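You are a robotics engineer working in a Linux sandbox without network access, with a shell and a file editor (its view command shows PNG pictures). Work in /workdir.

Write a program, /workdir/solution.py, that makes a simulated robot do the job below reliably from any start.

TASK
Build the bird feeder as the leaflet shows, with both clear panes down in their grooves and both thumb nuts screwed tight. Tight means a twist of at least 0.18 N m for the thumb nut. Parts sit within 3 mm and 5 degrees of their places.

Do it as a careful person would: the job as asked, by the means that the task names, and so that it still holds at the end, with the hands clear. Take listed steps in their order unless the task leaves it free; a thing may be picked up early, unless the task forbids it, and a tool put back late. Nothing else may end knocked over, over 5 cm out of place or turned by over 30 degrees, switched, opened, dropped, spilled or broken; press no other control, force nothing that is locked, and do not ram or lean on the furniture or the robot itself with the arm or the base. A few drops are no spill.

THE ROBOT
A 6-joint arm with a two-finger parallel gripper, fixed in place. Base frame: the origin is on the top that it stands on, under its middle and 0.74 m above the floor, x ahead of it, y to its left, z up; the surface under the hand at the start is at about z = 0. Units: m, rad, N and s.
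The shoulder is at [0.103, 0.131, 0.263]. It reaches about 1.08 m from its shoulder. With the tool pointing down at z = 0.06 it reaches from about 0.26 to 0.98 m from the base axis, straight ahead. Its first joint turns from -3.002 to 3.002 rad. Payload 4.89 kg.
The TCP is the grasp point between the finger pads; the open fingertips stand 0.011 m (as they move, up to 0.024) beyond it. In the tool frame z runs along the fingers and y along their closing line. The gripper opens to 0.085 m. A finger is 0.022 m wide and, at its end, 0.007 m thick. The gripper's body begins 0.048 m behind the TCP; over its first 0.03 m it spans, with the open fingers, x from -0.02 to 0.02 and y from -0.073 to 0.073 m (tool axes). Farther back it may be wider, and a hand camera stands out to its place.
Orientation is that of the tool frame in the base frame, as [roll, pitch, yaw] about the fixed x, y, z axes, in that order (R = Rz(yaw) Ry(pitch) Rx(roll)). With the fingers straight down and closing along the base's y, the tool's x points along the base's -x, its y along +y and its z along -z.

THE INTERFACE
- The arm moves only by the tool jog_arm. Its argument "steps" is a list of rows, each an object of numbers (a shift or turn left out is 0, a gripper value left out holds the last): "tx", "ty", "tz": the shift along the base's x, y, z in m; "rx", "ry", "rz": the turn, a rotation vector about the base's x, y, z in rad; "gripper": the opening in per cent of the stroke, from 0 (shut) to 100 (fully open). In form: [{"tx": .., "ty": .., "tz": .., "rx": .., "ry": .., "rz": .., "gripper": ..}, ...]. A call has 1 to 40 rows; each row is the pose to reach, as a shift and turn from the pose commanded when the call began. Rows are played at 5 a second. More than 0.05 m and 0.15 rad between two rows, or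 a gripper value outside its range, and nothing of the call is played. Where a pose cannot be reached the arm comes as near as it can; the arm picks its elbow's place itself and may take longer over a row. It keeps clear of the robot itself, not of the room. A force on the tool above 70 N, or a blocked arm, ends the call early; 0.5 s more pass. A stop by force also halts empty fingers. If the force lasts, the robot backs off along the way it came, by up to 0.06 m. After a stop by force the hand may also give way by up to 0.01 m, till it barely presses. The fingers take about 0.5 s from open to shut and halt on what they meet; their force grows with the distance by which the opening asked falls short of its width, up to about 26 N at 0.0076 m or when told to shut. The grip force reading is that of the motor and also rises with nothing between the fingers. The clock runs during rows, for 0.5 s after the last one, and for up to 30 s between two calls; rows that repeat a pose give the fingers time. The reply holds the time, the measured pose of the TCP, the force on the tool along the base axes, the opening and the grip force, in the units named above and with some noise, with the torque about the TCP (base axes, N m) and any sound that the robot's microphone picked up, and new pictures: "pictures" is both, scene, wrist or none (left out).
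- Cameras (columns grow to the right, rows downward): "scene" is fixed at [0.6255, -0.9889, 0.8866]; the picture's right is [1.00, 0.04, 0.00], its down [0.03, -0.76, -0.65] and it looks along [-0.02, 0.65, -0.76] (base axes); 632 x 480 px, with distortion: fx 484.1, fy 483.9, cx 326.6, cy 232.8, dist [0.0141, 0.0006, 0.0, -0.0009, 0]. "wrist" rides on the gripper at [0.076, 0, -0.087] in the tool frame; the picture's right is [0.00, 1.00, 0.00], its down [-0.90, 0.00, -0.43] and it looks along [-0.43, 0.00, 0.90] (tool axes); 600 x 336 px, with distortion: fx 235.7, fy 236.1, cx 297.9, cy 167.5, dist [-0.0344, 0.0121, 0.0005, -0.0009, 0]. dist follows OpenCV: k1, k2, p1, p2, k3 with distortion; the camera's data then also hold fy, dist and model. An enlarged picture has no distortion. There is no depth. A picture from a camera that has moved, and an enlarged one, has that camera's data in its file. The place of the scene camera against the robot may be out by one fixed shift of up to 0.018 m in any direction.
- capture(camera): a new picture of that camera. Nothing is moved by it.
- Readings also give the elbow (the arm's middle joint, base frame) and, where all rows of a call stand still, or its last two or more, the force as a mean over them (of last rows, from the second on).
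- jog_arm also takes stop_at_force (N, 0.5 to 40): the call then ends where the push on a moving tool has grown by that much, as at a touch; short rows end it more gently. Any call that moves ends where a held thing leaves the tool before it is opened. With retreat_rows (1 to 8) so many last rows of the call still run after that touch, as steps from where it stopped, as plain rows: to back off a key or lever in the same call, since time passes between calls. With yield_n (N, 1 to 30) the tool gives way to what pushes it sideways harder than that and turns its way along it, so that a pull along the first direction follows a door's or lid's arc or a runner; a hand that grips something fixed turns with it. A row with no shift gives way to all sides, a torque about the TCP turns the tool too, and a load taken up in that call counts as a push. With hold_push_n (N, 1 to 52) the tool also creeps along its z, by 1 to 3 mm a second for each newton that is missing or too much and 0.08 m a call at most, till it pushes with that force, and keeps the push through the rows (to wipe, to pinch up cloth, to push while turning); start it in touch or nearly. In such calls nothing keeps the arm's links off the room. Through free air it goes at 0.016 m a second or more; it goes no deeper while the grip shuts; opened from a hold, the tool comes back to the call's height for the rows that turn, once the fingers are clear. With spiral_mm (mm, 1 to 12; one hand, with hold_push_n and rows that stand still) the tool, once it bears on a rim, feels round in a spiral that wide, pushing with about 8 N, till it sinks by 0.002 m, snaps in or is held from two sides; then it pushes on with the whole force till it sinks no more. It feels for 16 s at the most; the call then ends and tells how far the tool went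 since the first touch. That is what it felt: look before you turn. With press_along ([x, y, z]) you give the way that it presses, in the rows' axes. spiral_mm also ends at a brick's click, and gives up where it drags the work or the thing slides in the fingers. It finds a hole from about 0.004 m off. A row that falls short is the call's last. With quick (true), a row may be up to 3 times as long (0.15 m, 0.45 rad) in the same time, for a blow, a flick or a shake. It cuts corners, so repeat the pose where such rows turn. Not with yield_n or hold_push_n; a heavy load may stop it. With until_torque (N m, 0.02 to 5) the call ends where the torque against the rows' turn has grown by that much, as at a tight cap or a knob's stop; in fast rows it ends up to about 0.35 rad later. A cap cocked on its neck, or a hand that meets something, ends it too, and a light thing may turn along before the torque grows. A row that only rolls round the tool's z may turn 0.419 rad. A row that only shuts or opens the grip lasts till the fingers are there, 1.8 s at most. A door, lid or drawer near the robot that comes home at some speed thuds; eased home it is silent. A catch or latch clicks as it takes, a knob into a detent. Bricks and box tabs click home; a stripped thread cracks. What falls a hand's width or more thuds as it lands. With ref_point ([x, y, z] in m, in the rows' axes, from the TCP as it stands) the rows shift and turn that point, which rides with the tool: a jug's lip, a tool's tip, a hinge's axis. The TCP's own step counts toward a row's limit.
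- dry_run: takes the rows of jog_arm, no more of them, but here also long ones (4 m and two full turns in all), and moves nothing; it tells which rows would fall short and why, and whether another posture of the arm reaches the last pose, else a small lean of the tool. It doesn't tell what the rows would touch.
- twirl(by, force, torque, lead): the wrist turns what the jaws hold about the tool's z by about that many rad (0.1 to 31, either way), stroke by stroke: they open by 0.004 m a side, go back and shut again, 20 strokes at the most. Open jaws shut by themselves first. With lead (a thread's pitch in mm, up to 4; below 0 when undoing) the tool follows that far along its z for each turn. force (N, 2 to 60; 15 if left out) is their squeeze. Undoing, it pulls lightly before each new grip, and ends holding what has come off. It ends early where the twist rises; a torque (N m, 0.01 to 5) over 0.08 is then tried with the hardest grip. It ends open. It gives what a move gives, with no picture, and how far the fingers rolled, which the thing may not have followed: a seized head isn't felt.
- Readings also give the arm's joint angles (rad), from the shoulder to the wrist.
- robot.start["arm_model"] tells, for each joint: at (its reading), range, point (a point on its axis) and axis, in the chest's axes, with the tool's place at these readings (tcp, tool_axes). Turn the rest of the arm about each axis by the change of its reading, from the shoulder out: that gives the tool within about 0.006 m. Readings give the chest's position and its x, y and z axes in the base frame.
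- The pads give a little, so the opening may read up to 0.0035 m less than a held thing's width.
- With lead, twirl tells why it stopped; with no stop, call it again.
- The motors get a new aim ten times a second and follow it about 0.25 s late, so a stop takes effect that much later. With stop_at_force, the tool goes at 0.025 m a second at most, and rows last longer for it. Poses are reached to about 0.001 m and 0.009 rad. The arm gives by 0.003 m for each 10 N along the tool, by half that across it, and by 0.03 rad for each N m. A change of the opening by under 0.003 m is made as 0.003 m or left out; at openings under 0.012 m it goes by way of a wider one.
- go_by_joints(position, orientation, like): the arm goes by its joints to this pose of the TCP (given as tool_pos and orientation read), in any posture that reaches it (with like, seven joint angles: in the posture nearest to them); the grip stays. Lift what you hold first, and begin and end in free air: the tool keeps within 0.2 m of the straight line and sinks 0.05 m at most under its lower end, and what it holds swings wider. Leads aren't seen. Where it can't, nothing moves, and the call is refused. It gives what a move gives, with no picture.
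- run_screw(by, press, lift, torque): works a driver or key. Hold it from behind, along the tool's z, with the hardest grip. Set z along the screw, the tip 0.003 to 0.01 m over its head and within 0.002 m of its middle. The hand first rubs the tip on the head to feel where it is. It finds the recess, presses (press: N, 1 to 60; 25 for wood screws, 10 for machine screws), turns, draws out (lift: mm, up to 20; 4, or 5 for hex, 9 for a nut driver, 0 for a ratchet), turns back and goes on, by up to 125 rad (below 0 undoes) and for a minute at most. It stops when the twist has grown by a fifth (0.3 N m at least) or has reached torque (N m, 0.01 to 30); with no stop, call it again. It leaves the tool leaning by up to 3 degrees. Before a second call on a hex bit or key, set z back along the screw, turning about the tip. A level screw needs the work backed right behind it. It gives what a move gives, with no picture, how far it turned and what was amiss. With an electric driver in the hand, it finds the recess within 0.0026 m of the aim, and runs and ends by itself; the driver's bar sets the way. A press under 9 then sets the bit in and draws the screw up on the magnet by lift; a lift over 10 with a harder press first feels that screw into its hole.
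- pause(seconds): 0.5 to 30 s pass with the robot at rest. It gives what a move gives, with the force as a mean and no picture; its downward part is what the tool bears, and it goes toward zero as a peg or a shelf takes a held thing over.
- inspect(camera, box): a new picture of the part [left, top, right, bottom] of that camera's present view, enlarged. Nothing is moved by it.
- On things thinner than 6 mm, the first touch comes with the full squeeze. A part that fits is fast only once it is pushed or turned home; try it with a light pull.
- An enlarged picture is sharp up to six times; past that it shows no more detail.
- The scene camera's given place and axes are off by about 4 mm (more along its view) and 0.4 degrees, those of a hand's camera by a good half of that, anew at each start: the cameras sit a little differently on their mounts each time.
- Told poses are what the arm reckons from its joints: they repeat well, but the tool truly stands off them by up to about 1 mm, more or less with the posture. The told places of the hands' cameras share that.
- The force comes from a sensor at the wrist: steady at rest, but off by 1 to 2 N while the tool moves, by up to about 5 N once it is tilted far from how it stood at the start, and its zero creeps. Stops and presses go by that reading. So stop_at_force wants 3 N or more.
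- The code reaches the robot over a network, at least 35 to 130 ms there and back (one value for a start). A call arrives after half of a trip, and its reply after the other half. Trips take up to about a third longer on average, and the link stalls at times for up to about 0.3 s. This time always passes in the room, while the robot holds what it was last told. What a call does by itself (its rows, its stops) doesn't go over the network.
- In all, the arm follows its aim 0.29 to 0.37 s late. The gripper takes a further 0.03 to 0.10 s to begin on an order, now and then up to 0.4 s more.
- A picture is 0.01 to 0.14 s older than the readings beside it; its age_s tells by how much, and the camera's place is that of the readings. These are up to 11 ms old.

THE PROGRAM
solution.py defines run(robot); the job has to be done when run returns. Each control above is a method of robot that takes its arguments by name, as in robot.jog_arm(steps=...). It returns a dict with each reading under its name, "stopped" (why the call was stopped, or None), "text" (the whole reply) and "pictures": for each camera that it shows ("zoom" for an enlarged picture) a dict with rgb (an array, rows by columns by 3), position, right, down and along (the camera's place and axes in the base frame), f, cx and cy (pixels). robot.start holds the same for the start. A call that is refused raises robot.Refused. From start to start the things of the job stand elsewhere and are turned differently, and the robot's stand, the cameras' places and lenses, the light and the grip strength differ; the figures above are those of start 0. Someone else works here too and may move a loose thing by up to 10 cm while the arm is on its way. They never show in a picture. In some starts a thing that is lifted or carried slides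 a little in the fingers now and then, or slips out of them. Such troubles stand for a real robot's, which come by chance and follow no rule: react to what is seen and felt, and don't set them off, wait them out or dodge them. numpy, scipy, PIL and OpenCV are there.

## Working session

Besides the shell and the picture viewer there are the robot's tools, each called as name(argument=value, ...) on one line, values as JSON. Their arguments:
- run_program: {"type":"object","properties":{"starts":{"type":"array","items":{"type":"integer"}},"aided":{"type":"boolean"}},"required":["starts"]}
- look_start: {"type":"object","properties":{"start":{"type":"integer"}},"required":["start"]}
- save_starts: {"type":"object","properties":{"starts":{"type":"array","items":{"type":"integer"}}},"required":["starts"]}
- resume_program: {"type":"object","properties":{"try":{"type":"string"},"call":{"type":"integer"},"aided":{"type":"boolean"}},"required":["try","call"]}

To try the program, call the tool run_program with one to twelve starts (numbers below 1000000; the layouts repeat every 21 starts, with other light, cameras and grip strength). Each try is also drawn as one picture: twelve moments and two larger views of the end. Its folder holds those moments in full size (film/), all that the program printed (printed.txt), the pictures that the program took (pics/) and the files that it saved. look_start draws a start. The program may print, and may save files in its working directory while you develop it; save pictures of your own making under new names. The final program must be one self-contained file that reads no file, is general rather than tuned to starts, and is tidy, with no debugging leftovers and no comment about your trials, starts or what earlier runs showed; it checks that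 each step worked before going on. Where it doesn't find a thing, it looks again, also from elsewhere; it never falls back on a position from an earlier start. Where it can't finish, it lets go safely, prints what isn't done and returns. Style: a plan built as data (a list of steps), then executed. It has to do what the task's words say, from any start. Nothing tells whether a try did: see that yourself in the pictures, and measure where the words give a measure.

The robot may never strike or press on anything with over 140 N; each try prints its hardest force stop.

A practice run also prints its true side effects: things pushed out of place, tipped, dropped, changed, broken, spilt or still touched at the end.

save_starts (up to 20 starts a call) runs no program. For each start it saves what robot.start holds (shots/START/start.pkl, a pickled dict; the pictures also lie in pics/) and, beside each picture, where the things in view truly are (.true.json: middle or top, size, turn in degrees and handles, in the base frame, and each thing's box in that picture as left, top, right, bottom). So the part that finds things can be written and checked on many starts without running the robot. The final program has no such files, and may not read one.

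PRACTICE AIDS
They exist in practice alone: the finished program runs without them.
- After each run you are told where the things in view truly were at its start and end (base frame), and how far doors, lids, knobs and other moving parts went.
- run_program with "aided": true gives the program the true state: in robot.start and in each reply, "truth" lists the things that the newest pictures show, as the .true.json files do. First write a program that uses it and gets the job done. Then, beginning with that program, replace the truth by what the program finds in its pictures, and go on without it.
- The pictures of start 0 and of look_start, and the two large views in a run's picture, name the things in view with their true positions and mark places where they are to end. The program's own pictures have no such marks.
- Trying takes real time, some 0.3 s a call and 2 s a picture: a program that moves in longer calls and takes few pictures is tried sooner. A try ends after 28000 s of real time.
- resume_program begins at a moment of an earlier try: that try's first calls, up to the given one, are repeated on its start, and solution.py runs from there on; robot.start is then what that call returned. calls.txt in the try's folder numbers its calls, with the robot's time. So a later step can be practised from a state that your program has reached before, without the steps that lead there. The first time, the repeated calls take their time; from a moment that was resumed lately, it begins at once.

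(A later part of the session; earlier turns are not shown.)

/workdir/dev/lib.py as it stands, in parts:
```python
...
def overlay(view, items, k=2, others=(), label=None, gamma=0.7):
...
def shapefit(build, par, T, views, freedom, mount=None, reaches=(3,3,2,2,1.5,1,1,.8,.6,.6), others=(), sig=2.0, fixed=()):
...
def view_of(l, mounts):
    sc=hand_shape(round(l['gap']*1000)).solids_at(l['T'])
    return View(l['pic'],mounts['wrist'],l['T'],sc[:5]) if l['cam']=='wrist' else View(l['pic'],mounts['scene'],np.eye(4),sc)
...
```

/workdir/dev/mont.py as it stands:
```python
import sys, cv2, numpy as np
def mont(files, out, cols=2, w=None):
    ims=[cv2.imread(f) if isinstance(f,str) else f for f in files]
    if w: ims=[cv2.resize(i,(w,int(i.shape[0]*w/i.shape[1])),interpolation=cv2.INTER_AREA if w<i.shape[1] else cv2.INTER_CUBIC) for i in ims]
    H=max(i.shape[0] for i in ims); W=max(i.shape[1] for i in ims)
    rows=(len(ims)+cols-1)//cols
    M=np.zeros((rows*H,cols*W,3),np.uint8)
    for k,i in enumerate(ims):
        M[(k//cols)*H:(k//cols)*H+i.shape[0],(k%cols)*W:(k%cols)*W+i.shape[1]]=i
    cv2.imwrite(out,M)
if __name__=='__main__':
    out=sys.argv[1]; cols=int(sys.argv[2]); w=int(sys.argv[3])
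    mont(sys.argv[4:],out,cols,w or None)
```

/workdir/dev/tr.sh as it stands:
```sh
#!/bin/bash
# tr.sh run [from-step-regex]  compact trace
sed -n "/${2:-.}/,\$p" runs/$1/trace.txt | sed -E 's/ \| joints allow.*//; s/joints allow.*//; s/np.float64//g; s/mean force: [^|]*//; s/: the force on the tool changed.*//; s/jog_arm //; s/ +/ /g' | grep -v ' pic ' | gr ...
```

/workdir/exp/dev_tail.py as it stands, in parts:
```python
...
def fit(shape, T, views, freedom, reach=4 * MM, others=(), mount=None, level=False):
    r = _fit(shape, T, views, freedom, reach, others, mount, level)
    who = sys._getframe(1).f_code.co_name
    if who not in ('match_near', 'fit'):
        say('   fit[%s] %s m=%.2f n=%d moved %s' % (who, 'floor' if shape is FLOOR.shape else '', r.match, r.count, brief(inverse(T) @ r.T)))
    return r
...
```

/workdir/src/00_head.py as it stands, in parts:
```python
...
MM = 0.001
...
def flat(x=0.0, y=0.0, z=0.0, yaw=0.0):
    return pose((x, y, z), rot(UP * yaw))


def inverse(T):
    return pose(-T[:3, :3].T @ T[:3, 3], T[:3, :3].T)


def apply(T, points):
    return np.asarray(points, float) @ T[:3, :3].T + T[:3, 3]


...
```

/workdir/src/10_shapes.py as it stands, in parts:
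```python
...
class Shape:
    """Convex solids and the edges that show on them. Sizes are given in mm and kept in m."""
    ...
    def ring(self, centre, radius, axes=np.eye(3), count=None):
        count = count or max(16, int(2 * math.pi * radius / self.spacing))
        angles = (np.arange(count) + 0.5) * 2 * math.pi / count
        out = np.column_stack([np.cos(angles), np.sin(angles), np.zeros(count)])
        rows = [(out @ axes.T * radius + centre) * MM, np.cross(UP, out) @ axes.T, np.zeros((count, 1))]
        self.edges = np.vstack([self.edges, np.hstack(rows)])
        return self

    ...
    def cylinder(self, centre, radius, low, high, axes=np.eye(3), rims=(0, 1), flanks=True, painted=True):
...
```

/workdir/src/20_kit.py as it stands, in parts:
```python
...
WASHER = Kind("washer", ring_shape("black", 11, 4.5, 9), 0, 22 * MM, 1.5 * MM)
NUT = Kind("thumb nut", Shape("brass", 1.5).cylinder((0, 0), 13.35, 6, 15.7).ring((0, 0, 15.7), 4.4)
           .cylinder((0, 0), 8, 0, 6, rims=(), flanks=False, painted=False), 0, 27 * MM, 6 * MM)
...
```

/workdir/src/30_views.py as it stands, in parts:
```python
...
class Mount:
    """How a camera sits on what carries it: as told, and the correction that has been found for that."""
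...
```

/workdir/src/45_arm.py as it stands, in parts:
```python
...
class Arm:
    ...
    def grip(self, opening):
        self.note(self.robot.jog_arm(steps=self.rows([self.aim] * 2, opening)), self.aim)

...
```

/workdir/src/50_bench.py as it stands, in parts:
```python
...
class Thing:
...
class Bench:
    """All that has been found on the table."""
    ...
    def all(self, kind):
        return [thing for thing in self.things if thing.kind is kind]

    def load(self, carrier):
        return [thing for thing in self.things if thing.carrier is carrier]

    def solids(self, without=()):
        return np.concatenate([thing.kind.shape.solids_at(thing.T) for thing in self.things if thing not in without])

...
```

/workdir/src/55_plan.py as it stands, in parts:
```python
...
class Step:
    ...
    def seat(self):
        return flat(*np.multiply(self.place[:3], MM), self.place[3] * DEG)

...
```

```bash
cd /workdir; dev/tr.sh 013_start0 'STEP 13' 600 | sed -E 's/ F=\[[^]]*\] tq=\[[^]]*\]( gap=[0-9.]+ g=0 )/\1/'
```

```text
STEP 13 roof call 252
 #253 n=19 d=[ 319.3 -183. -52. ] t=411 at [ 848.1 -472.5 98.3] gap=44.2 g=0 
 sure? 0.96+0.94 at [ 848.4 -472.8 0. ]
 fit[sight] m=0.97 n=586 moved [ 0.1 -0. 0.2] [-0.02, 0.01, 0.0]
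 < approach cost 1.1 inhand [11.9 0. 71.6] [-0.0, -170.0, -0.0] open 44
 #256 n=2 d=[-0.2 0.3 0.3] t=412 at [ 848.1 -472.5 98.5] gap=44.2 g=0 
 #257 n=7 stop_a=6 d=[ 0. 0. -26.] t=414 at [ 847.8 -472.5 73.6] gap=44.2 g=0 
 #258 n=2 d=[0. 0. 0.] t=415 at [ 847.8 -472.4 73.6] F=[ 0.7 -0.2 2.7] tq=[0.2, 0.18, -0.04] gap=28.2 g=26 
 #259 n=4 d=[ 0. 0. 30.] t=417 at [ 847.7 -472.1 102.7] F=[ 0.4 -0.3 -1.9] tq=[0.02, 0.07, -0.03] gap=28.2 g=26 
 #260 n=20 d=[-290.8 205.2 112.7] t=422 at [ 556.5 -267. 215.9] F=[ 0.4 0. -1.3] tq=[0.0, 0.06, -0.01] gap=28.2 g=26 
 fit[measure] floor m=0.00 n=0 moved [0. 0. 0.] [0.0, 0.0, 0.0]
 fit[measure] m=0.96 n=420 moved [ 0.2 0.2 -0.2] [0.04, -0.07, -0.03]
 #263 n=2 d=[ 0.2 -0.4 -8.4] t=423 at [ 556.6 -267.1 207.5] F=[ 0.9 0.2 -1.8] tq=[-0.04, 0.15, 0.0] gap=28.2 g=26 
 #264 n=12 stop_a=8 d=[ 0. 0. -50.3] t=426 at [ 557.2 -267.7 163.4] F=[ 0.6 -0.1 -0.3] tq=[-0.06, -0.02, 0.01] gap=28.2 g=26 STOP stopped in row 12 (touch)
 #265 n=2 d=[0. 0. 0.] t=427 at [ 557.1 -267.6 163.4] gap=44.8 g=0 
 #266 n=4 d=[ 0. 0. 31.3] t=428 at [ 557. -267.4 194.6] gap=44.8 g=0 
 fit[check] floor m=0.94 n=220 moved [-0.4 -0. 0.3] [-0.02, -0.03, -0.08]
 fit[check] m=0.97 n=562 moved [ 0.7 -0. 0.2] [0.06, -0.06, 0.22]
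 < check (0.9715302491103203, (0.0007443691863671335), (0.004082063322412884)) [ 0.7 -0. 89.9] [0.06, -0.06, 0.22]
STEP 14 washer call 268
 #269 n=14 d=[-201.7 -66. -146.3] t=434 at [ 355.4 -333.7 48.4] gap=37.8 g=0 
 sure? 0.98+0.98 at [ 355.4 -333.6 -0. ]
 fit[sight] m=0.94 n=200 moved [-0. -0.2 -0.1] [-0.0, -0.0, 0.0]
 < approach cost 0.0 inhand [ 0. 0. 25.9] [0.0, 180.0, 0.0] open 38
 #272 n=2 d=[-0. -0.2 -0.1] t=435 at [ 355.4 -333.6 48.5] gap=37.8 g=0 
 #273 n=6 stop_a=6 d=[ 0. 0. -22.5] t=437 at [ 355.8 -333.7 26. ] gap=37.8 g=0 
 #274 n=2 d=[0. 0. 0.] t=438 at [ 355.8 -333.7 26.1] F=[0.5 0. 0.2] tq=[0.01, 0.09, -0.01] gap=19.5 g=26 
 #275 n=4 d=[ 0. 0. 30.] t=439 at [ 355.6 -333.6 55.7] F=[ 0.2 -0.1 -0.9] tq=[0.01, 0.04, -0.02] gap=19.5 g=26 
 #276 n=18 d=[243. 10.1 151. ] t=444 at [ 598.5 -323.4 206.3] F=[ 0.6 -0.2 -0.3] tq=[0.02, 0.09, 0.01] gap=19.5 g=25 
 fit[measure] floor m=0.95 n=112 moved [0.1 0.2 0.1] [-0.02, -0.01, -0.11]
 fit[measure] m=0.76 n=114 moved [-0.7 -0.5 0.8] [-0.06, -0.51, -0.0]
 #279 n=2 d=[ 0.1 0.6 -7.7] t=445 at [ 598.5 -322.8 198.9] F=[ 0.2 -0.1 -0.1] tq=[0.01, 0.02, 0.02] gap=19.5 g=25 
 #280 n=14 stop_a=8 d=[ 0. 0. -30.3] t=449 at [ 599.1 -323.5 174. ] F=[0.6 0.3 0.9] tq=[-0.01, 0.08, 0.01] gap=22.1 g=26 STOP stopped in row 14 (touch)
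 #281 n=2 d=[0. 0. 0.] t=450 at [ 599.1 -323.5 174. ] gap=38.1 g=0 
 #282 n=3 d=[ 0. 0. 27.5] t=451 at [ 598.6 -323.4 200.8] gap=38.1 g=0 
 fit[check] floor m=0.93 n=135 moved [ 0.3 -0.2 0.1] [-0.0, -0.03, 0.03]
 fit[check] m=0.96 n=192 moved [-0.2 0.4 0.4] [-0.12, -0.34, 0.0]
 < check (0.9583333333333334, (0.0006089257187005378), (0.006308154107563322)) [ 69.7 0.3 148.1] [-0.08, -0.35, 15.09]
STEP 15 washer call 284
 #285 n=17 d=[-119.3 -273.1 -152.8] t=457 at [ 479.5 -596.5 48.5] gap=38.1 g=0 
 sure? 0.98+1.00 at [ 479.7 -596.7 -0. ]
 fit[sight] m=0.94 n=202 moved [-0.1 0.3 0.2] [-0.01, -0.0, -0.0]
 < approach cost 0.0 inhand [ 0. 0. 25.9] [0.0, 180.0, 0.0] open 38
 #288 n=2 d=[0.1 0.1 0.1] t=458 at [ 479.6 -596.8 48.5] gap=38.1 g=0 
 #289 n=6 stop_a=6 d=[ 0. 0. -22.5] t=460 at [ 479.6 -597.1 26.3] gap=38.1 g=0 
 #290 n=2 d=[0. 0. 0.] t=461 at [ 479.6 -597.1 26.5] F=[ 0.1 0.2 -0.1] tq=[-0.04, 0.03, 0.02] gap=19.5 g=25 
 #291 n=4 d=[ 0. 0. 30.] t=463 at [ 479.5 -596.5 56.3] F=[ 0.3 0.2 -0.6] tq=[-0.04, 0.05, -0.03] gap=19.5 g=26 
 #292 n=19 d=[ 36.3 385.4 150.7] t=467 at [ 516.1 -211.1 206.4] F=[ 0.1 0.1 -0.1] tq=[-0.03, 0.03, 0.0] gap=19.5 g=26 
 fit[measure] floor m=0.92 n=353 moved [0.2 0. 0. ] [0.01, -0.0, 0.05]
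 fit[measure] m=0.69 n=114 moved [-1.1 0.4 0.8] [-0.02, 0.46, 0.01]
 #295 n=2 d=[-0.4 0.4 -7.7] t=469 at [ 515.4 -210.9 198.5] F=[ 0. -0.5 0.2] tq=[0.07, 0.01, 0.0] gap=19.5 g=26 
 #296 n=14 stop_a=8 d=[ 0. 0. -30.2] t=472 at [ 515.6 -211.3 174. ] F=[-0.3 0.6 0.9] tq=[-0.07, -0.06, 0.01] gap=22.1 g=25 STOP stopped in row 14 (touch)
 #297 n=2 d=[0. 0. 0.] t=473 at [ 515.6 -211.3 174. ] gap=38.1 g=0 
 #298 n=3 d=[ 0. 0. 27.6] t=474 at [ 515.7 -211.2 201.8] gap=38.1 g=0 
 fit[check] floor m=0.89 n=386 moved [-0.4 -0.3 0.1] [-0.01, 0.01, -0.04]
 fit[check] m=0.96 n=192 moved [-0.2 0.2 0.4] [0.21, -0.52, -0.0]
 < check (0.9635416666666666, (0.0004725208000086551), (0.009777354337758682)) [-70.1 0.3 148.1] [0.07, -0.56, -30.28]
STEP 16 thumb nut call 300
 #301 n=21 d=[ 189.1 -339. -146.9] t=481 at [ 705. -549.8 55.1] gap=42.9 g=0 
 sure? 0.89+0.19 at [ 703.5 -548.1 -0. ]
 #304 n=27 d=[-32.5 37.9 205.1] t=487 at [ 671.9 -512.1 259.7] gap=85.1 g=0 
 sure? 0.52+1.00 at [ 705.2 -550.9 -0. ]
 #306 n=27 d=[ 32.9 -38.6 -205.1] t=495 at [ 705.2 -550.4 54.8] gap=43.2 g=0 
 sure? 0.89+0.18 at [ 703.6 -548.2 -0. ]
 #309 n=27 d=[-32.4 38. 205.2] t=501 at [ 672.5 -513.1 259.9] gap=85.1 g=0 
 sure? 0.58+0.92 at [ 704.4 -547.4 -0. ]
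 #311 n=29 d=[ 31.7 -34.5 -205.2] t=510 at [ 704.5 -547.4 54.6] gap=42.9 g=0 
 sure? 0.89+0.41 at [ 703.7 -548.4 -0. ]
 fit[sight] m=0.86 n=228 moved [ 0.3 -0.3 -0.1] [0.0, -0.0, -0.0]
 < approach cost 0.0 inhand [ 0. 0. 30.1] [0.0, 180.0, 0.0] open 43
 #314 n=2 d=[-0.4 -1.3 -0. ] t=511 at [ 704.6 -548.3 54.8] gap=42.9 g=0 
 #315 n=6 stop_a=6 d=[ 0. 0. -24.7] t=513 at [ 704.3 -548.5 30.2] gap=42.9 g=0 
 #316 n=2 d=[0. 0. 0.] t=514 at [ 704.3 -548.4 30.3] F=[0.1 0.9 0.4] tq=[-0.08, 0.05, 0.0] gap=26.9 g=26 
 #317 n=4 d=[ 0. 0. 30.] t=516 at [ 704.2 -548.4 60.4] F=[-0.2 0. -0.9] tq=[-0.01, -0.02, -0.01] gap=26.9 g=26 
 #318 n=15 d=[-105.7 224.6 151. ] t=520 at [ 597.9 -323.8 210.7] F=[ 0.5 -0.4 -0.5] tq=[0.05, 0.06, 0.0] gap=26.9 g=25 
 fit[measure] floor m=0.88 n=346 moved [ 0.1 -0. 0.1] [-0.03, -0.04, 0.06]
 fit[measure] m=0.87 n=156 moved [-0.7 0.2 -0. ] [0.1, 3.45, -0.0]
 #321 n=2 d=[ 2.2 -0.1 -8.6] t=521 at [ 600.4 -324.1 202.9] F=[ 0.3 0. -0.7] tq=[-0.02, 0.05, 0.0] gap=26.9 g=26 
 #322 n=10 stop_a=8 d=[ 0. 0. -21.4] t=522 at [ 600.6 -324. 194.5] F=[0. 0.4 0.4] tq=[-0.01, 0.03, 0.0] gap=26.9 g=26 STOP stopped in row 5 (touch)
 #323 twirl n=0 by=25.0,force=30,torque=0.25,lead=1.25 d=[0 0 0] t=583 at [ 600.5 -324.3 191.4] gap=40.6 g=0 fingers rolled: 15.708 | strokes: 6
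 #324 twirl n=0 by=25.0,force=30,torque=0.25,lead=1.25 d=[0 0 0] t=645 at [ 599.9 -324.8 188.3] gap=40.6 g=0 fingers rolled: 15.882 | strokes: 6
 #325 twirl n=0 by=25.0,force=30,torque=0.25,lead=1.25 d=[0 0 0] t=681 at [ 599.8 -324.7 187.1] gap=40.0 g=0 STOP fingers rolled: 5.62 | strokes: 4 | stopped: the twist at the wrist rose to the torque asked for
 #326 n=2 d=[0. 0. 0.] t=682 at [ 599.8 -324.7 187. ] gap=42.9 g=0 
 #327 n=4 d=[ 0. 0. 30.3] t=683 at [ 599.7 -324.8 217.5] gap=42.9 g=0 
 fit[check] floor m=0.79 n=377 moved [ 0.6 -0.2 0.1] [-0.0, -0.0, -0.07]
 fit[check] m=0.93 n=228 moved [-0. 0.2 0.1] [1.04, 0.23, 0.0]
 < check (0.9298245614035088, (0.0002474099753082126), (0.01864883035240454)) [ 70.2 -0. 156.8] [0.98, -0.71, -96.88]
```

```bash
cd /workdir
cat dev/lib.py; grep -n ' pic ' runs/013_start0/trace.txt | tr '\n' ' '
```

```text
import sys, pickle, glob, json, time, os
sys.path.insert(0,'/workdir/dev')
from mont import mont

for _f in sorted(glob.glob('/workdir/src/*.py')):
    exec(compile(open(_f).read(),_f,'exec'))
np.set_printoptions(precision=2,suppress=True,linewidth=170)
def overlay(view, items, k=2, others=(), label=None, gamma=0.7):
    im=cv2.resize(view.rgb[:,:,::-1],None,fx=k,fy=k,interpolation=cv2.INTER_CUBIC)
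    im=(255*(im/255.)**gamma).astype(np.uint8)
    for shape,T in items:
        P,_=shape.outline(T,view.eye); s=view.sees(P,np.concatenate([shape.solids_at(T),np.reshape(others,(-1,FACES,4))]))
        for u,v in view.project(P[s])[0]:
            cv2.circle(im,(int(((u+.5)*k-.5)*8),int(((v+.5)*k-.5)*8)),8 if k>1.2 else 4,(255,255,0),-1,cv2.LINE_AA,3)
    if label: cv2.putText(im,label,(5,18),0,0.55,(0,255,255),1)
    return im
def shapefit(build, par, T, views, freedom, mount=None, reaches=(3,3,2,2,1.5,1,1,.8,.6,.6), others=(), sig=2.0, fixed=()):
    par=dict(par); names=[n for n in par if n not in fixed]
    for reach in reaches:
        reach*=MM; S=build(**par); Ss=[build(**{**par,n:par[n]+1e-5}) for n in names]; rows=[]
        for v in views:
            P,D=S.outline(T,v.eye); s=v.sees(P,np.concatenate([S.solids_at(T),np.reshape(others,(-1,FACES,4))]))
            if not s.any(): continue
            o,w,m,sc=v.edge_offsets(P[s],D[s],reach)
            mv=[sg*p@F[:3,:3] for sg,F in ((1,T),(-1,v.camera)) for p in (m,np.cross(P[s]-F[:3,3],m))]
            sh=[np.sum((x.outline(T,v.eye)[0][s]-P[s])*m,1)/1e-5 if len(x.edges)==len(P) else 0*o for x in Ss]
            rows.append(np.column_stack([o,w,0.08*MM+0.4/sc,*mv,*sh]))
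        R=np.vstack(rows); sp=np.maximum(np.concatenate([freedom,[3*MM]*3+[.3*DEG]*3 if mount else np.zeros(6),[sig]*len(names)]),1e-9)
        o,w,nz,J=R[:,0],R[:,1],R[:,2],R[:,3:]*sp; c=np.zeros(len(sp))
        for _ in range(5):
            t=w/(1+((o-J@c)/(nz+reach/4))**2)**2/(3*nz)**2
            c=np.linalg.solve(J.T*t@J+np.eye(len(sp)),J.T@(t*o))
        res=o-J@c; c*=sp; T=twisted(T,c[:6])
        if mount: mount.twist=mount.twist+c[6:12]
        for n,d in zip(names,c[12:]): par[n]+=d
    inl=(abs(res)<2.5*nz)&(w>.08)
    print({k:round(float(v),2) for k,v in par.items()},'pos',T[:3,3]*1000,'yaw %.2f'%(yaw_of(T)/DEG),'tilt %.2f match %.3f rms %.3f'%(tilt_of(T)/DEG,inl.mean(),res[inl].std()*1000))
    return par,T
def mounts_of(log):
    w=[l for l in log if l['cam']=='wrist'][0]; c=[l for l in log if l['cam']=='scene'][0]
    return {'wrist':Mount(inverse(w['T'])@told_place(w['pic'])),'scene':Mount(told_place(c['pic']))}
def view_of(l, mounts):
    sc=hand_shape(round(l['gap']*1000)).solids_at(l['T'])
    return View(l['pic'],mounts['wrist'],l['T'],sc[:5]) if l['cam']=='wrist' else View(l['pic'],mounts['scene'],np.eye(4),sc)
def views_of(log, tags, mounts, zoom=None):
    return [view_of(l,mounts) for l in log if l['tag'].startswith(tags) and (zoom is None or l['zoom']==zoom)]
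def true_floor(D):
    t=D['truth'][0] if isinstance(D['truth'],list) else D['truth']['things'][0]
    return flat(*t['centre'][:2],0,t['yaw']*DEG)
def load_world(s):
    W=pickle.load(open(f'/workdir/dev/world{s}.pkl','rb')); B=Bench()
    K={k.name:k for k in (FLOOR,LEAFLET,ROOF,STAND,PEG_BLOCK,PERCH_RACK,DISH,ROLL,WEDGE,NUT,WASHER)}
    for n,T in W['things']:
        if n in K: B.add(K[n],T)
    return B
5:   #254 pic 0 wrist 6:   #255 pic 1 zoom 18:   #261 pic 2 wrist 19:   #262 pic 3 zoom 28:   #267 pic 4 wrist 29:   #268 pic 5 zoom 37:   #270 pic 6 wrist 38:   #271 pic 7 zoom 50:   #277 pic 8 wrist 51:   #278 pic 9 zoom 60:   #283 pic 10 wrist 61:   #284 pic 11 zoom 69:   #286 pic 12 wrist 70:   #287 pic 13 zoom 82:   #293 pic 14 wrist 83:   #294 pic 15 zoom 92:   #299 pic 16 wrist 93:   #300 pic 17 zoom 101:   #302 pic 18 wrist 102:   #303 pic 19 zoom 106:   #305 pic 20 wrist 110:   #307 pic 21 wrist 111:   #308 pic 22 zoom 115:   #310 pic 23 wrist 119:   #312 pic 24 wrist 120:   #313 pic 25 zoom 132:   #319 pic 26 wrist 133:   #320 pic 27 zoom 146:   #328 pic 28 wrist 147:   #329 pic 29 zoom 
```

```bash
cd /workdir; cat >> dev/lib.py <<'E'
KINDS = {k.name: k for k in list(globals().values()) if isinstance(k, Kind)}
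class Run:
    """a run's log.pkl: R.view(i), R.bench(i), R.show(i, names)"""
    def __init__(self, name):
        self.D=pickle.load(open(f'/workdir/runs/{name}/log.pkl','rb')); self.log=self.D['log']
        self.mounts={k:Mount(t) for k,(t,w) in self.D['mounts'].items()}
        for k,(t,w) in self.D['mounts'].items(): self.mounts[k].twist=w
    def view(self,i):
        l=self.log[i]
        if 'rgb' not in l['pic']: l['pic']['rgb']=cv2.imdecode(l['pic']['png'],1)
        return view_of(l,self.mounts)
    def bench(self,i=None,world=None):
        w=world or (self.log[i]['world'] if i is not None else self.D['world']); B=Bench()
        arm=Thing(None,self.log[-1 if i is None else i]['T'])
        B.things=[Thing(KINDS[n],T) for n,T,c in w]; B.pedestal=B.things[0]; B.arm=arm
        for t,(n,T,c) in zip(B.things,w): t.carrier=arm if c==-2 else None if c==-1 else B.things[c]
        return B
    def show(self,i,names=None,k=1,at=None):
        B=self.bench(i if at is None else at)
        B.arm.local=self.log[i]['T']
        return overlay(self.view(i),[(t.kind.shape,t.T) for t in B.things[1:] if names is None or t.kind.name in names],k,B.solids(),'%d %s #%d'%(i,self.log[i]['tag'],self.log[i]['call']))
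def sheet(ims,cols=2,out='/workdir/dev/o.png',w=None):
    w=w or ims[0].shape[1]; ims=[cv2.resize(i,(w,int(i.shape[0]*w/i.shape[1])),interpolation=cv2.INTER_AREA) for i in ims]
    h=max(i.shape[0] for i in ims); S=np.zeros((h*((len(ims)+cols-1)//cols),w*cols,3),np.uint8)
    for n,i in enumerate(ims): S[n//cols*h:n//cols*h+i.shape[0],n%cols*w:n%cols*w+w]=i
    cv2.imwrite(out,S)
E
cat > dev/v.py <<'E'
"""v.py RUN i,j,k [names|-|all] [cols] [width] -> dev/o.png"""
import sys; exec(open('/workdir/dev/lib.py').read())
R=Run(sys.argv[1]); names=sys.argv[3] if len(sys.argv)>3 else 'all'
names=None if names=='all' else names.split(',')
sheet([R.show(int(i),names) for i in sys.argv[2].split(',')],int(sys.argv[4]) if len(sys.argv)>4 else 2,w=int(sys.argv[5]) if len(sys.argv)>5 else 600)
E
python3 dev/v.py 013_start0 8,9,18,19,26,27,28,29 -
```

```text
(no output)
```

View /workdir/dev/o.png

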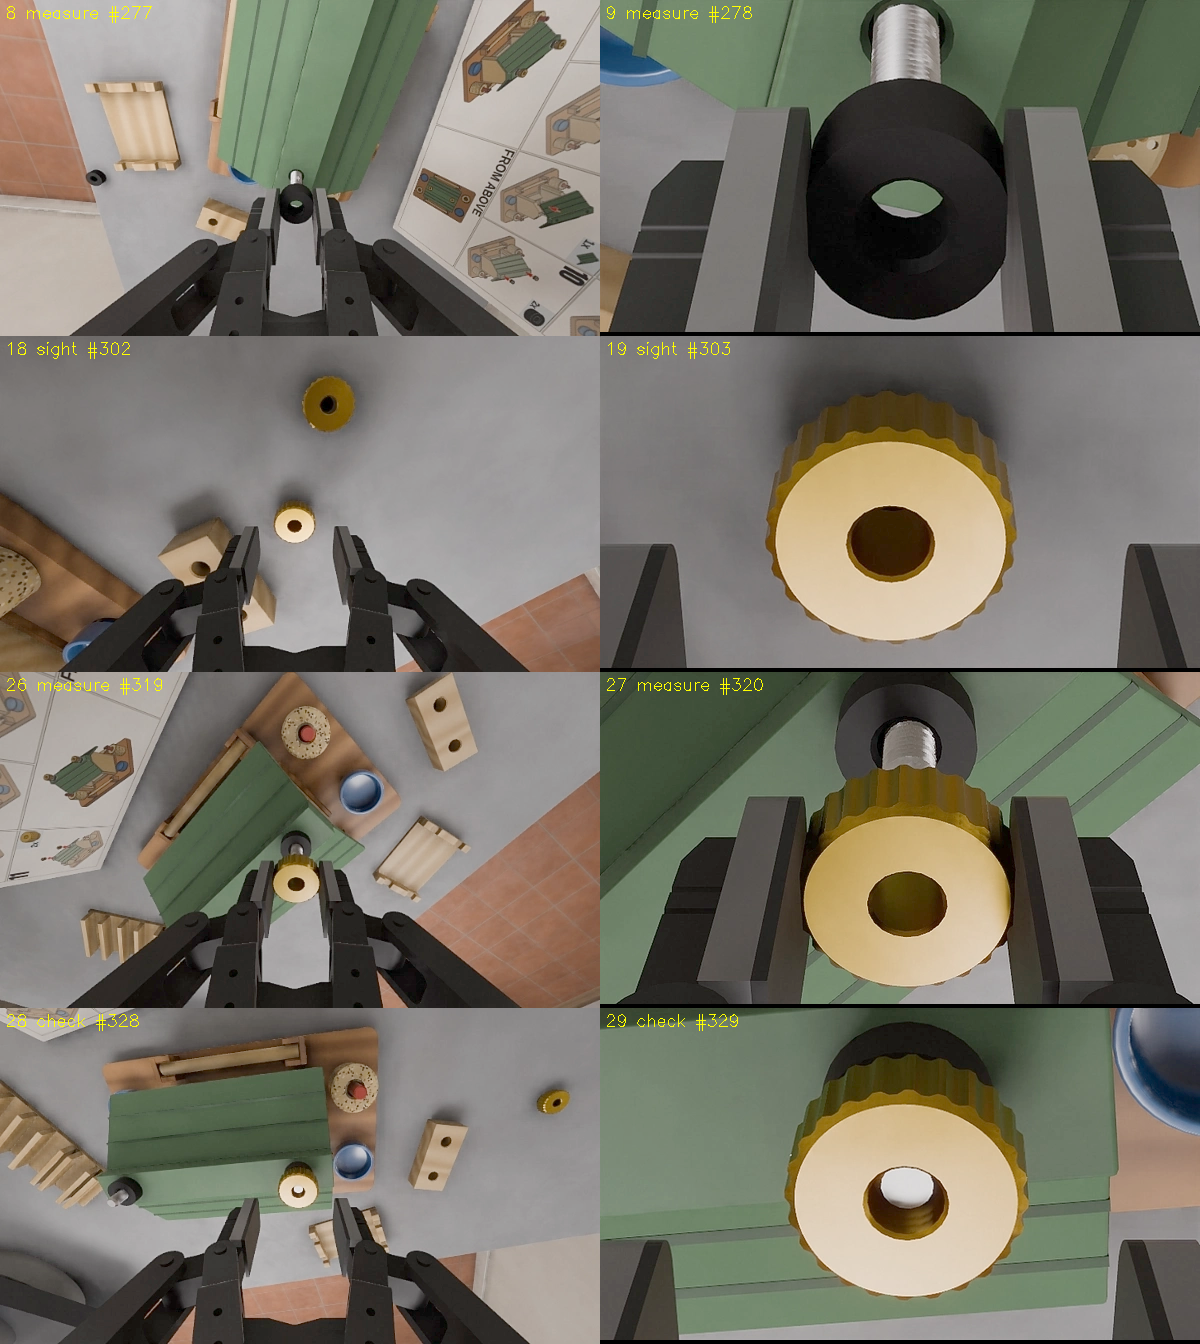

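```bash
cd /workdir; cat > dev/f5.py <<'E'
exec(open('/workdir/dev/lib.py').read())
D=pickle.load(open('runs/004_start0/log.pkl','rb')); L=D if isinstance(D,list) else D['log']
print(sorted(set(l['tag'] for l in L)))
R=Run('013_start0')
def nut(rt,rh,h,rk,z0,z1):
    return Shape("brass",1.0).cylinder((0,0),rk,z0,z1,rims=(0,),flanks=True).ring((0,0,h),rh,count=30).ring((0,0,h),rt,count=70)
V=[R.view(i) for i in (18,19,20,21,22,23,24,25)]
par,T=shapefit(nut,dict(rt=12.2,rh=4.4,h=16,rk=13.3,z0=6,z1=15),flat(.7039,-.5484),V,np.array([2*MM,2*MM,0,0,0,0]),reaches=(1,1,.8,.6,.5,.4,.4),fixed=('z1',))
ims=[overlay(R.view(19),[(nut(**par),T)],1)]
V=[R.view(i) for i in (28,29)]
B=R.bench(); T0=[t for t in B.all(NUT) if t.carrier][0].T
par2,T2=shapefit(nut,par,T0,V,np.array([2*MM,2*MM,1*MM,0,0,0]),reaches=(1,1,.8,.6,.5,.4,.4),fixed=tuple(par))
ims.append(overlay(R.view(29),[(nut(**par),T2)],1))
B=R.bench(27); T0=[t for t in B.all(NUT) if t.carrier][0].T
par2,T2=shapefit(nut,par,T0,[R.view(27)],np.array([2*MM,2*MM,1*MM,.03,.03,0]),reaches=(1,1,.8,.6,.5,.4,.4),fixed=tuple(par)); print(apply(inverse(T0),T2[:3,3])*1000)
ims.append(overlay(R.view(27),[(nut(**par),T2)],1))
ims.append(R.show(9,['washer'],at=9))
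sheet(ims)
E
python3 dev/f5.py
```

```text
['floor', 'gable', 'leaflet', 'nut', 'pane', 'perch', 'roof', 'sealing washer', 'seed wedge', 'suet peg', 'suet roll', 'water dish']
{'rt': 12.77, 'rh': 4.22, 'h': 15.0, 'rk': 13.89, 'z0': 5.81, 'z1': 15.0} pos [ 702.98 -548.62   -0.  ] yaw 0.00 tilt 0.00 match 0.842 rms 0.407
{'rt': 12.77, 'rh': 4.22, 'h': 15.0, 'rk': 13.89, 'z0': 5.81, 'z1': 15.0} pos [ 597.99 -325.21  157.25] yaw -150.63 tilt 1.07 match 0.963 rms 0.244
{'rt': 12.77, 'rh': 4.22, 'h': 15.0, 'rk': 13.89, 'z0': 5.81, 'z1': 15.0} pos [ 596.23 -323.77  180.85] yaw 170.96 tilt 3.65 match 0.947 rms 0.137
[1.42 0.34 0.5 ]
```

View /workdir/dev/o.png

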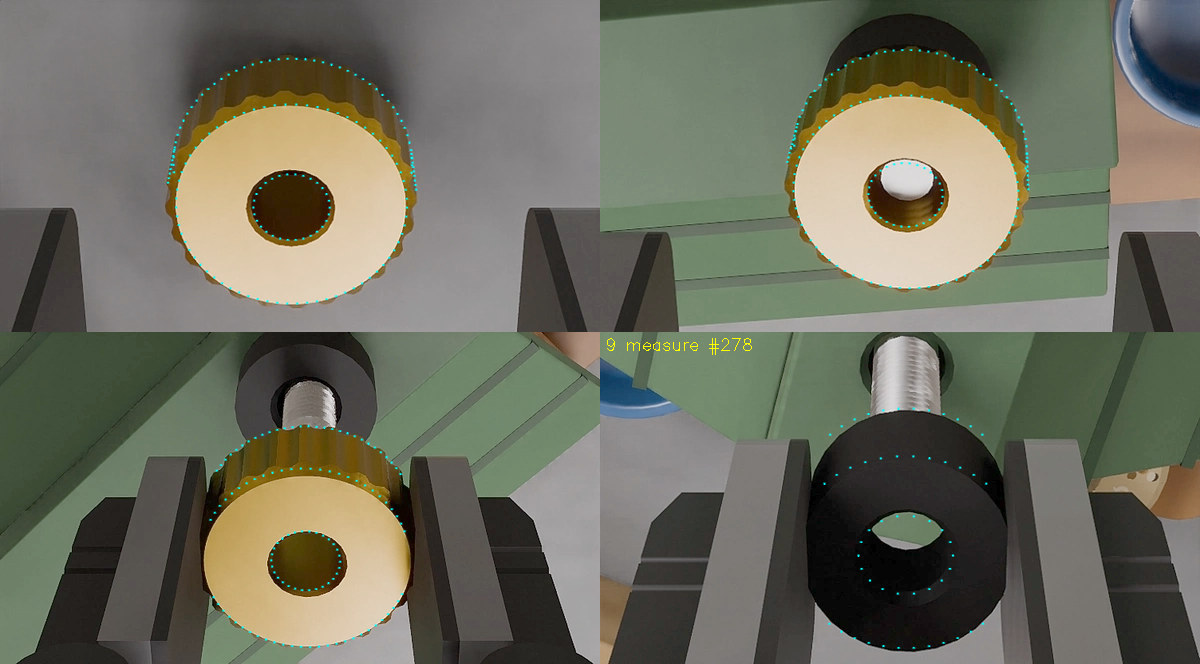

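```bash
cd /workdir; cat > dev/f5.py <<'E'
exec(open('/workdir/dev/lib.py').read())
R=Run('013_start0')
def nut(rt,rh,h,rk,z0,z1):
    return Shape("brass",1.0).cylinder((0,0),rk,z0,z1,rims=(0,),flanks=False).ring((0,0,h),rh,count=30).ring((0,0,h),rt,count=70)
V=[R.view(i) for i in (19,22,25)]
par,T=shapefit(nut,dict(rt=12.5,rh=4.8,h=16,rk=13.5,z0=6,z1=15),flat(.7037,-.5484),V,np.array([2*MM,2*MM,0,0,0,0]),reaches=(1,.8,.6,.5,.4,.3,.3),fixed=('z1','h','rh','rt','rk','z0'))
par,T=shapefit(nut,par,T,V,np.array([2*MM,2*MM,0,0,0,0]),reaches=(.5,.4,.3,.3,.3),fixed=('z1','h','rk'))
ims=[overlay(R.view(19),[(nut(**par),T)],1)]
V=[R.view(i) for i in (29,)]
B=R.bench(); T0=[t for t in B.all(NUT) if t.carrier][0].T
par2,T2=shapefit(nut,par,T0,V,np.array([2*MM,2*MM,1*MM,0.03,0.03,0]),reaches=(1,1,.8,.6,.5,.4,.4),fixed=tuple(par))
ims.append(overlay(R.view(29),[(nut(**par),T2)],1))
B=R.bench(27); T0=[t for t in B.all(NUT) if t.carrier][0].T
par2,T2=shapefit(nut,par,T0,[R.view(27)],np.array([2*MM,2*MM,1*MM,.03,.03,0]),reaches=(1,1,.8,.6,.5,.4,.4),fixed=tuple(par)); print(apply(inverse(T0),T2[:3,3])*1000)
ims.append(overlay(R.view(27),[(nut(**par),T2)],1))
def washer(ro,ri,h,rt):
    return Shape("black",1.0).cylinder((0,0),ro,0.5,h-.5,rims=(0,1),flanks=True).ring((0,0,h),ri,count=30)
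B=R.bench(7); T0=min(B.all(WASHER),key=lambda t:np.linalg.norm(t.place-B.arm.place)).T
par,T=shapefit(washer,dict(ro=11,ri=4.5,h=9,rt=1),T0,[R.view(7)],np.array([2*MM,2*MM,0,0,0,0]),reaches=(1,.8,.6,.5,.4,.3,.3),fixed=('rt','h'))
ims.append(overlay(R.view(7),[(washer(**par),T)],1,gamma=.45))
sheet(ims)
E
python3 dev/f5.py
```

```text
{'rt': 12.5, 'rh': 4.8, 'h': 16.0, 'rk': 13.5, 'z0': 6.0, 'z1': 15.0} pos [ 703.55 -548.72    0.  ] yaw 0.00 tilt 0.00 match 0.940 rms 0.120
{'rt': 12.66, 'rh': 4.79, 'h': 16.0, 'rk': 13.5, 'z0': 5.77, 'z1': 15.0} pos [ 703.55 -548.71    0.  ] yaw 0.00 tilt 0.00 match 0.970 rms 0.110
{'rt': 12.66, 'rh': 4.79, 'h': 16.0, 'rk': 13.5, 'z0': 5.77, 'z1': 15.0} pos [ 598.29 -324.87  157.09] yaw -150.64 tilt 0.21 match 0.972 rms 0.087
{'rt': 12.66, 'rh': 4.79, 'h': 16.0, 'rk': 13.5, 'z0': 5.77, 'z1': 15.0} pos [ 596.85 -323.7   180.28] yaw 170.96 tilt 0.31 match 0.983 rms 0.089
[ 0.81  0.17 -0.07]
{'ro': 11.07, 'ri': 4.65, 'h': 9.0, 'rt': 1.0} pos [ 355.53 -334.03    0.  ] yaw 0.00 tilt 0.00 match 0.974 rms 0.094
```

View /workdir/dev/o.png

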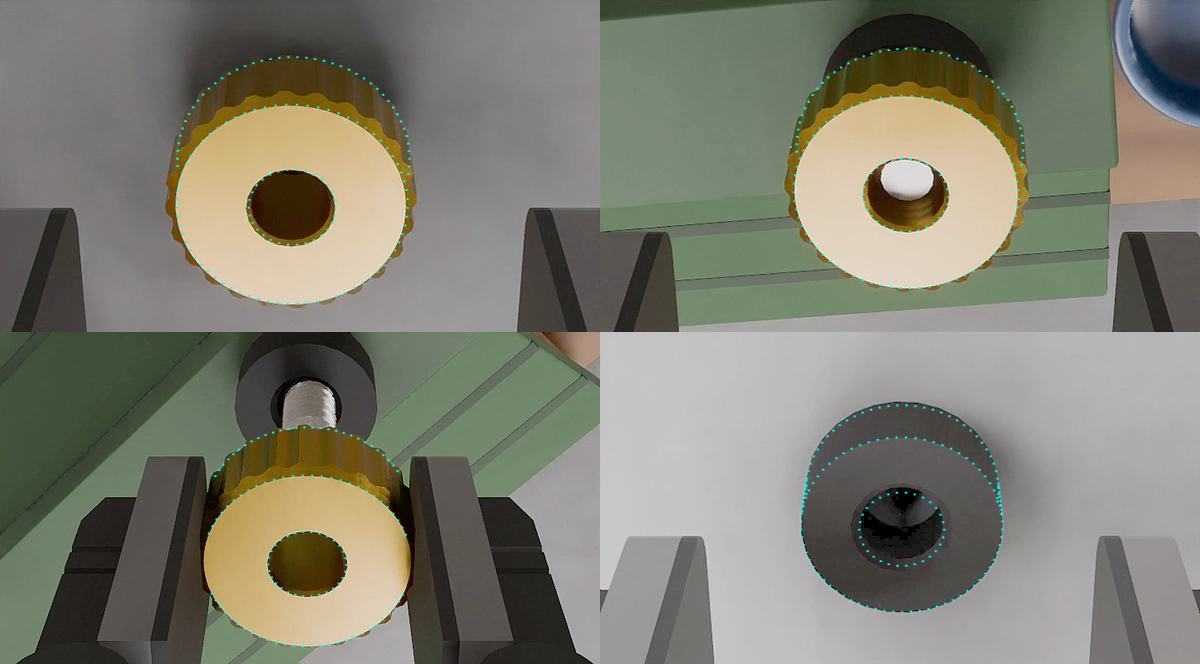

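```bash
cd /workdir; python3 - <<'E'
exec(open('/workdir/dev/lib.py').read())
R=Run('011_start0'); ims=[R.show(22,['perch','feeder floor'],at=23),R.show(20,['perch','feeder floor'],at=20)]
R=Run('012_start0')
print([(i,l['tag'],l['call']) for i,l in enumerate(R.log) if l['zoom']])
ims+=[R.show(9,['gable','feeder floor']),R.show(19,['pane']),R.show(21,['pane','gable']),R.show(23,['pane','gable'])]
sheet(ims)
E
```

```text
[(1, 'sight', 175), (3, 'measure', 182), (5, 'check', 188), (7, 'sight', 191), (9, 'measure', 198), (11, 'check', 204), (13, 'sight', 207), (15, 'measure', 214), (17, 'check', 220), (19, 'sight', 223), (21, 'measure', 230), (23, 'check', 236), (25, 'sight', 239), (27, 'measure', 246), (29, 'check', 252)]
```

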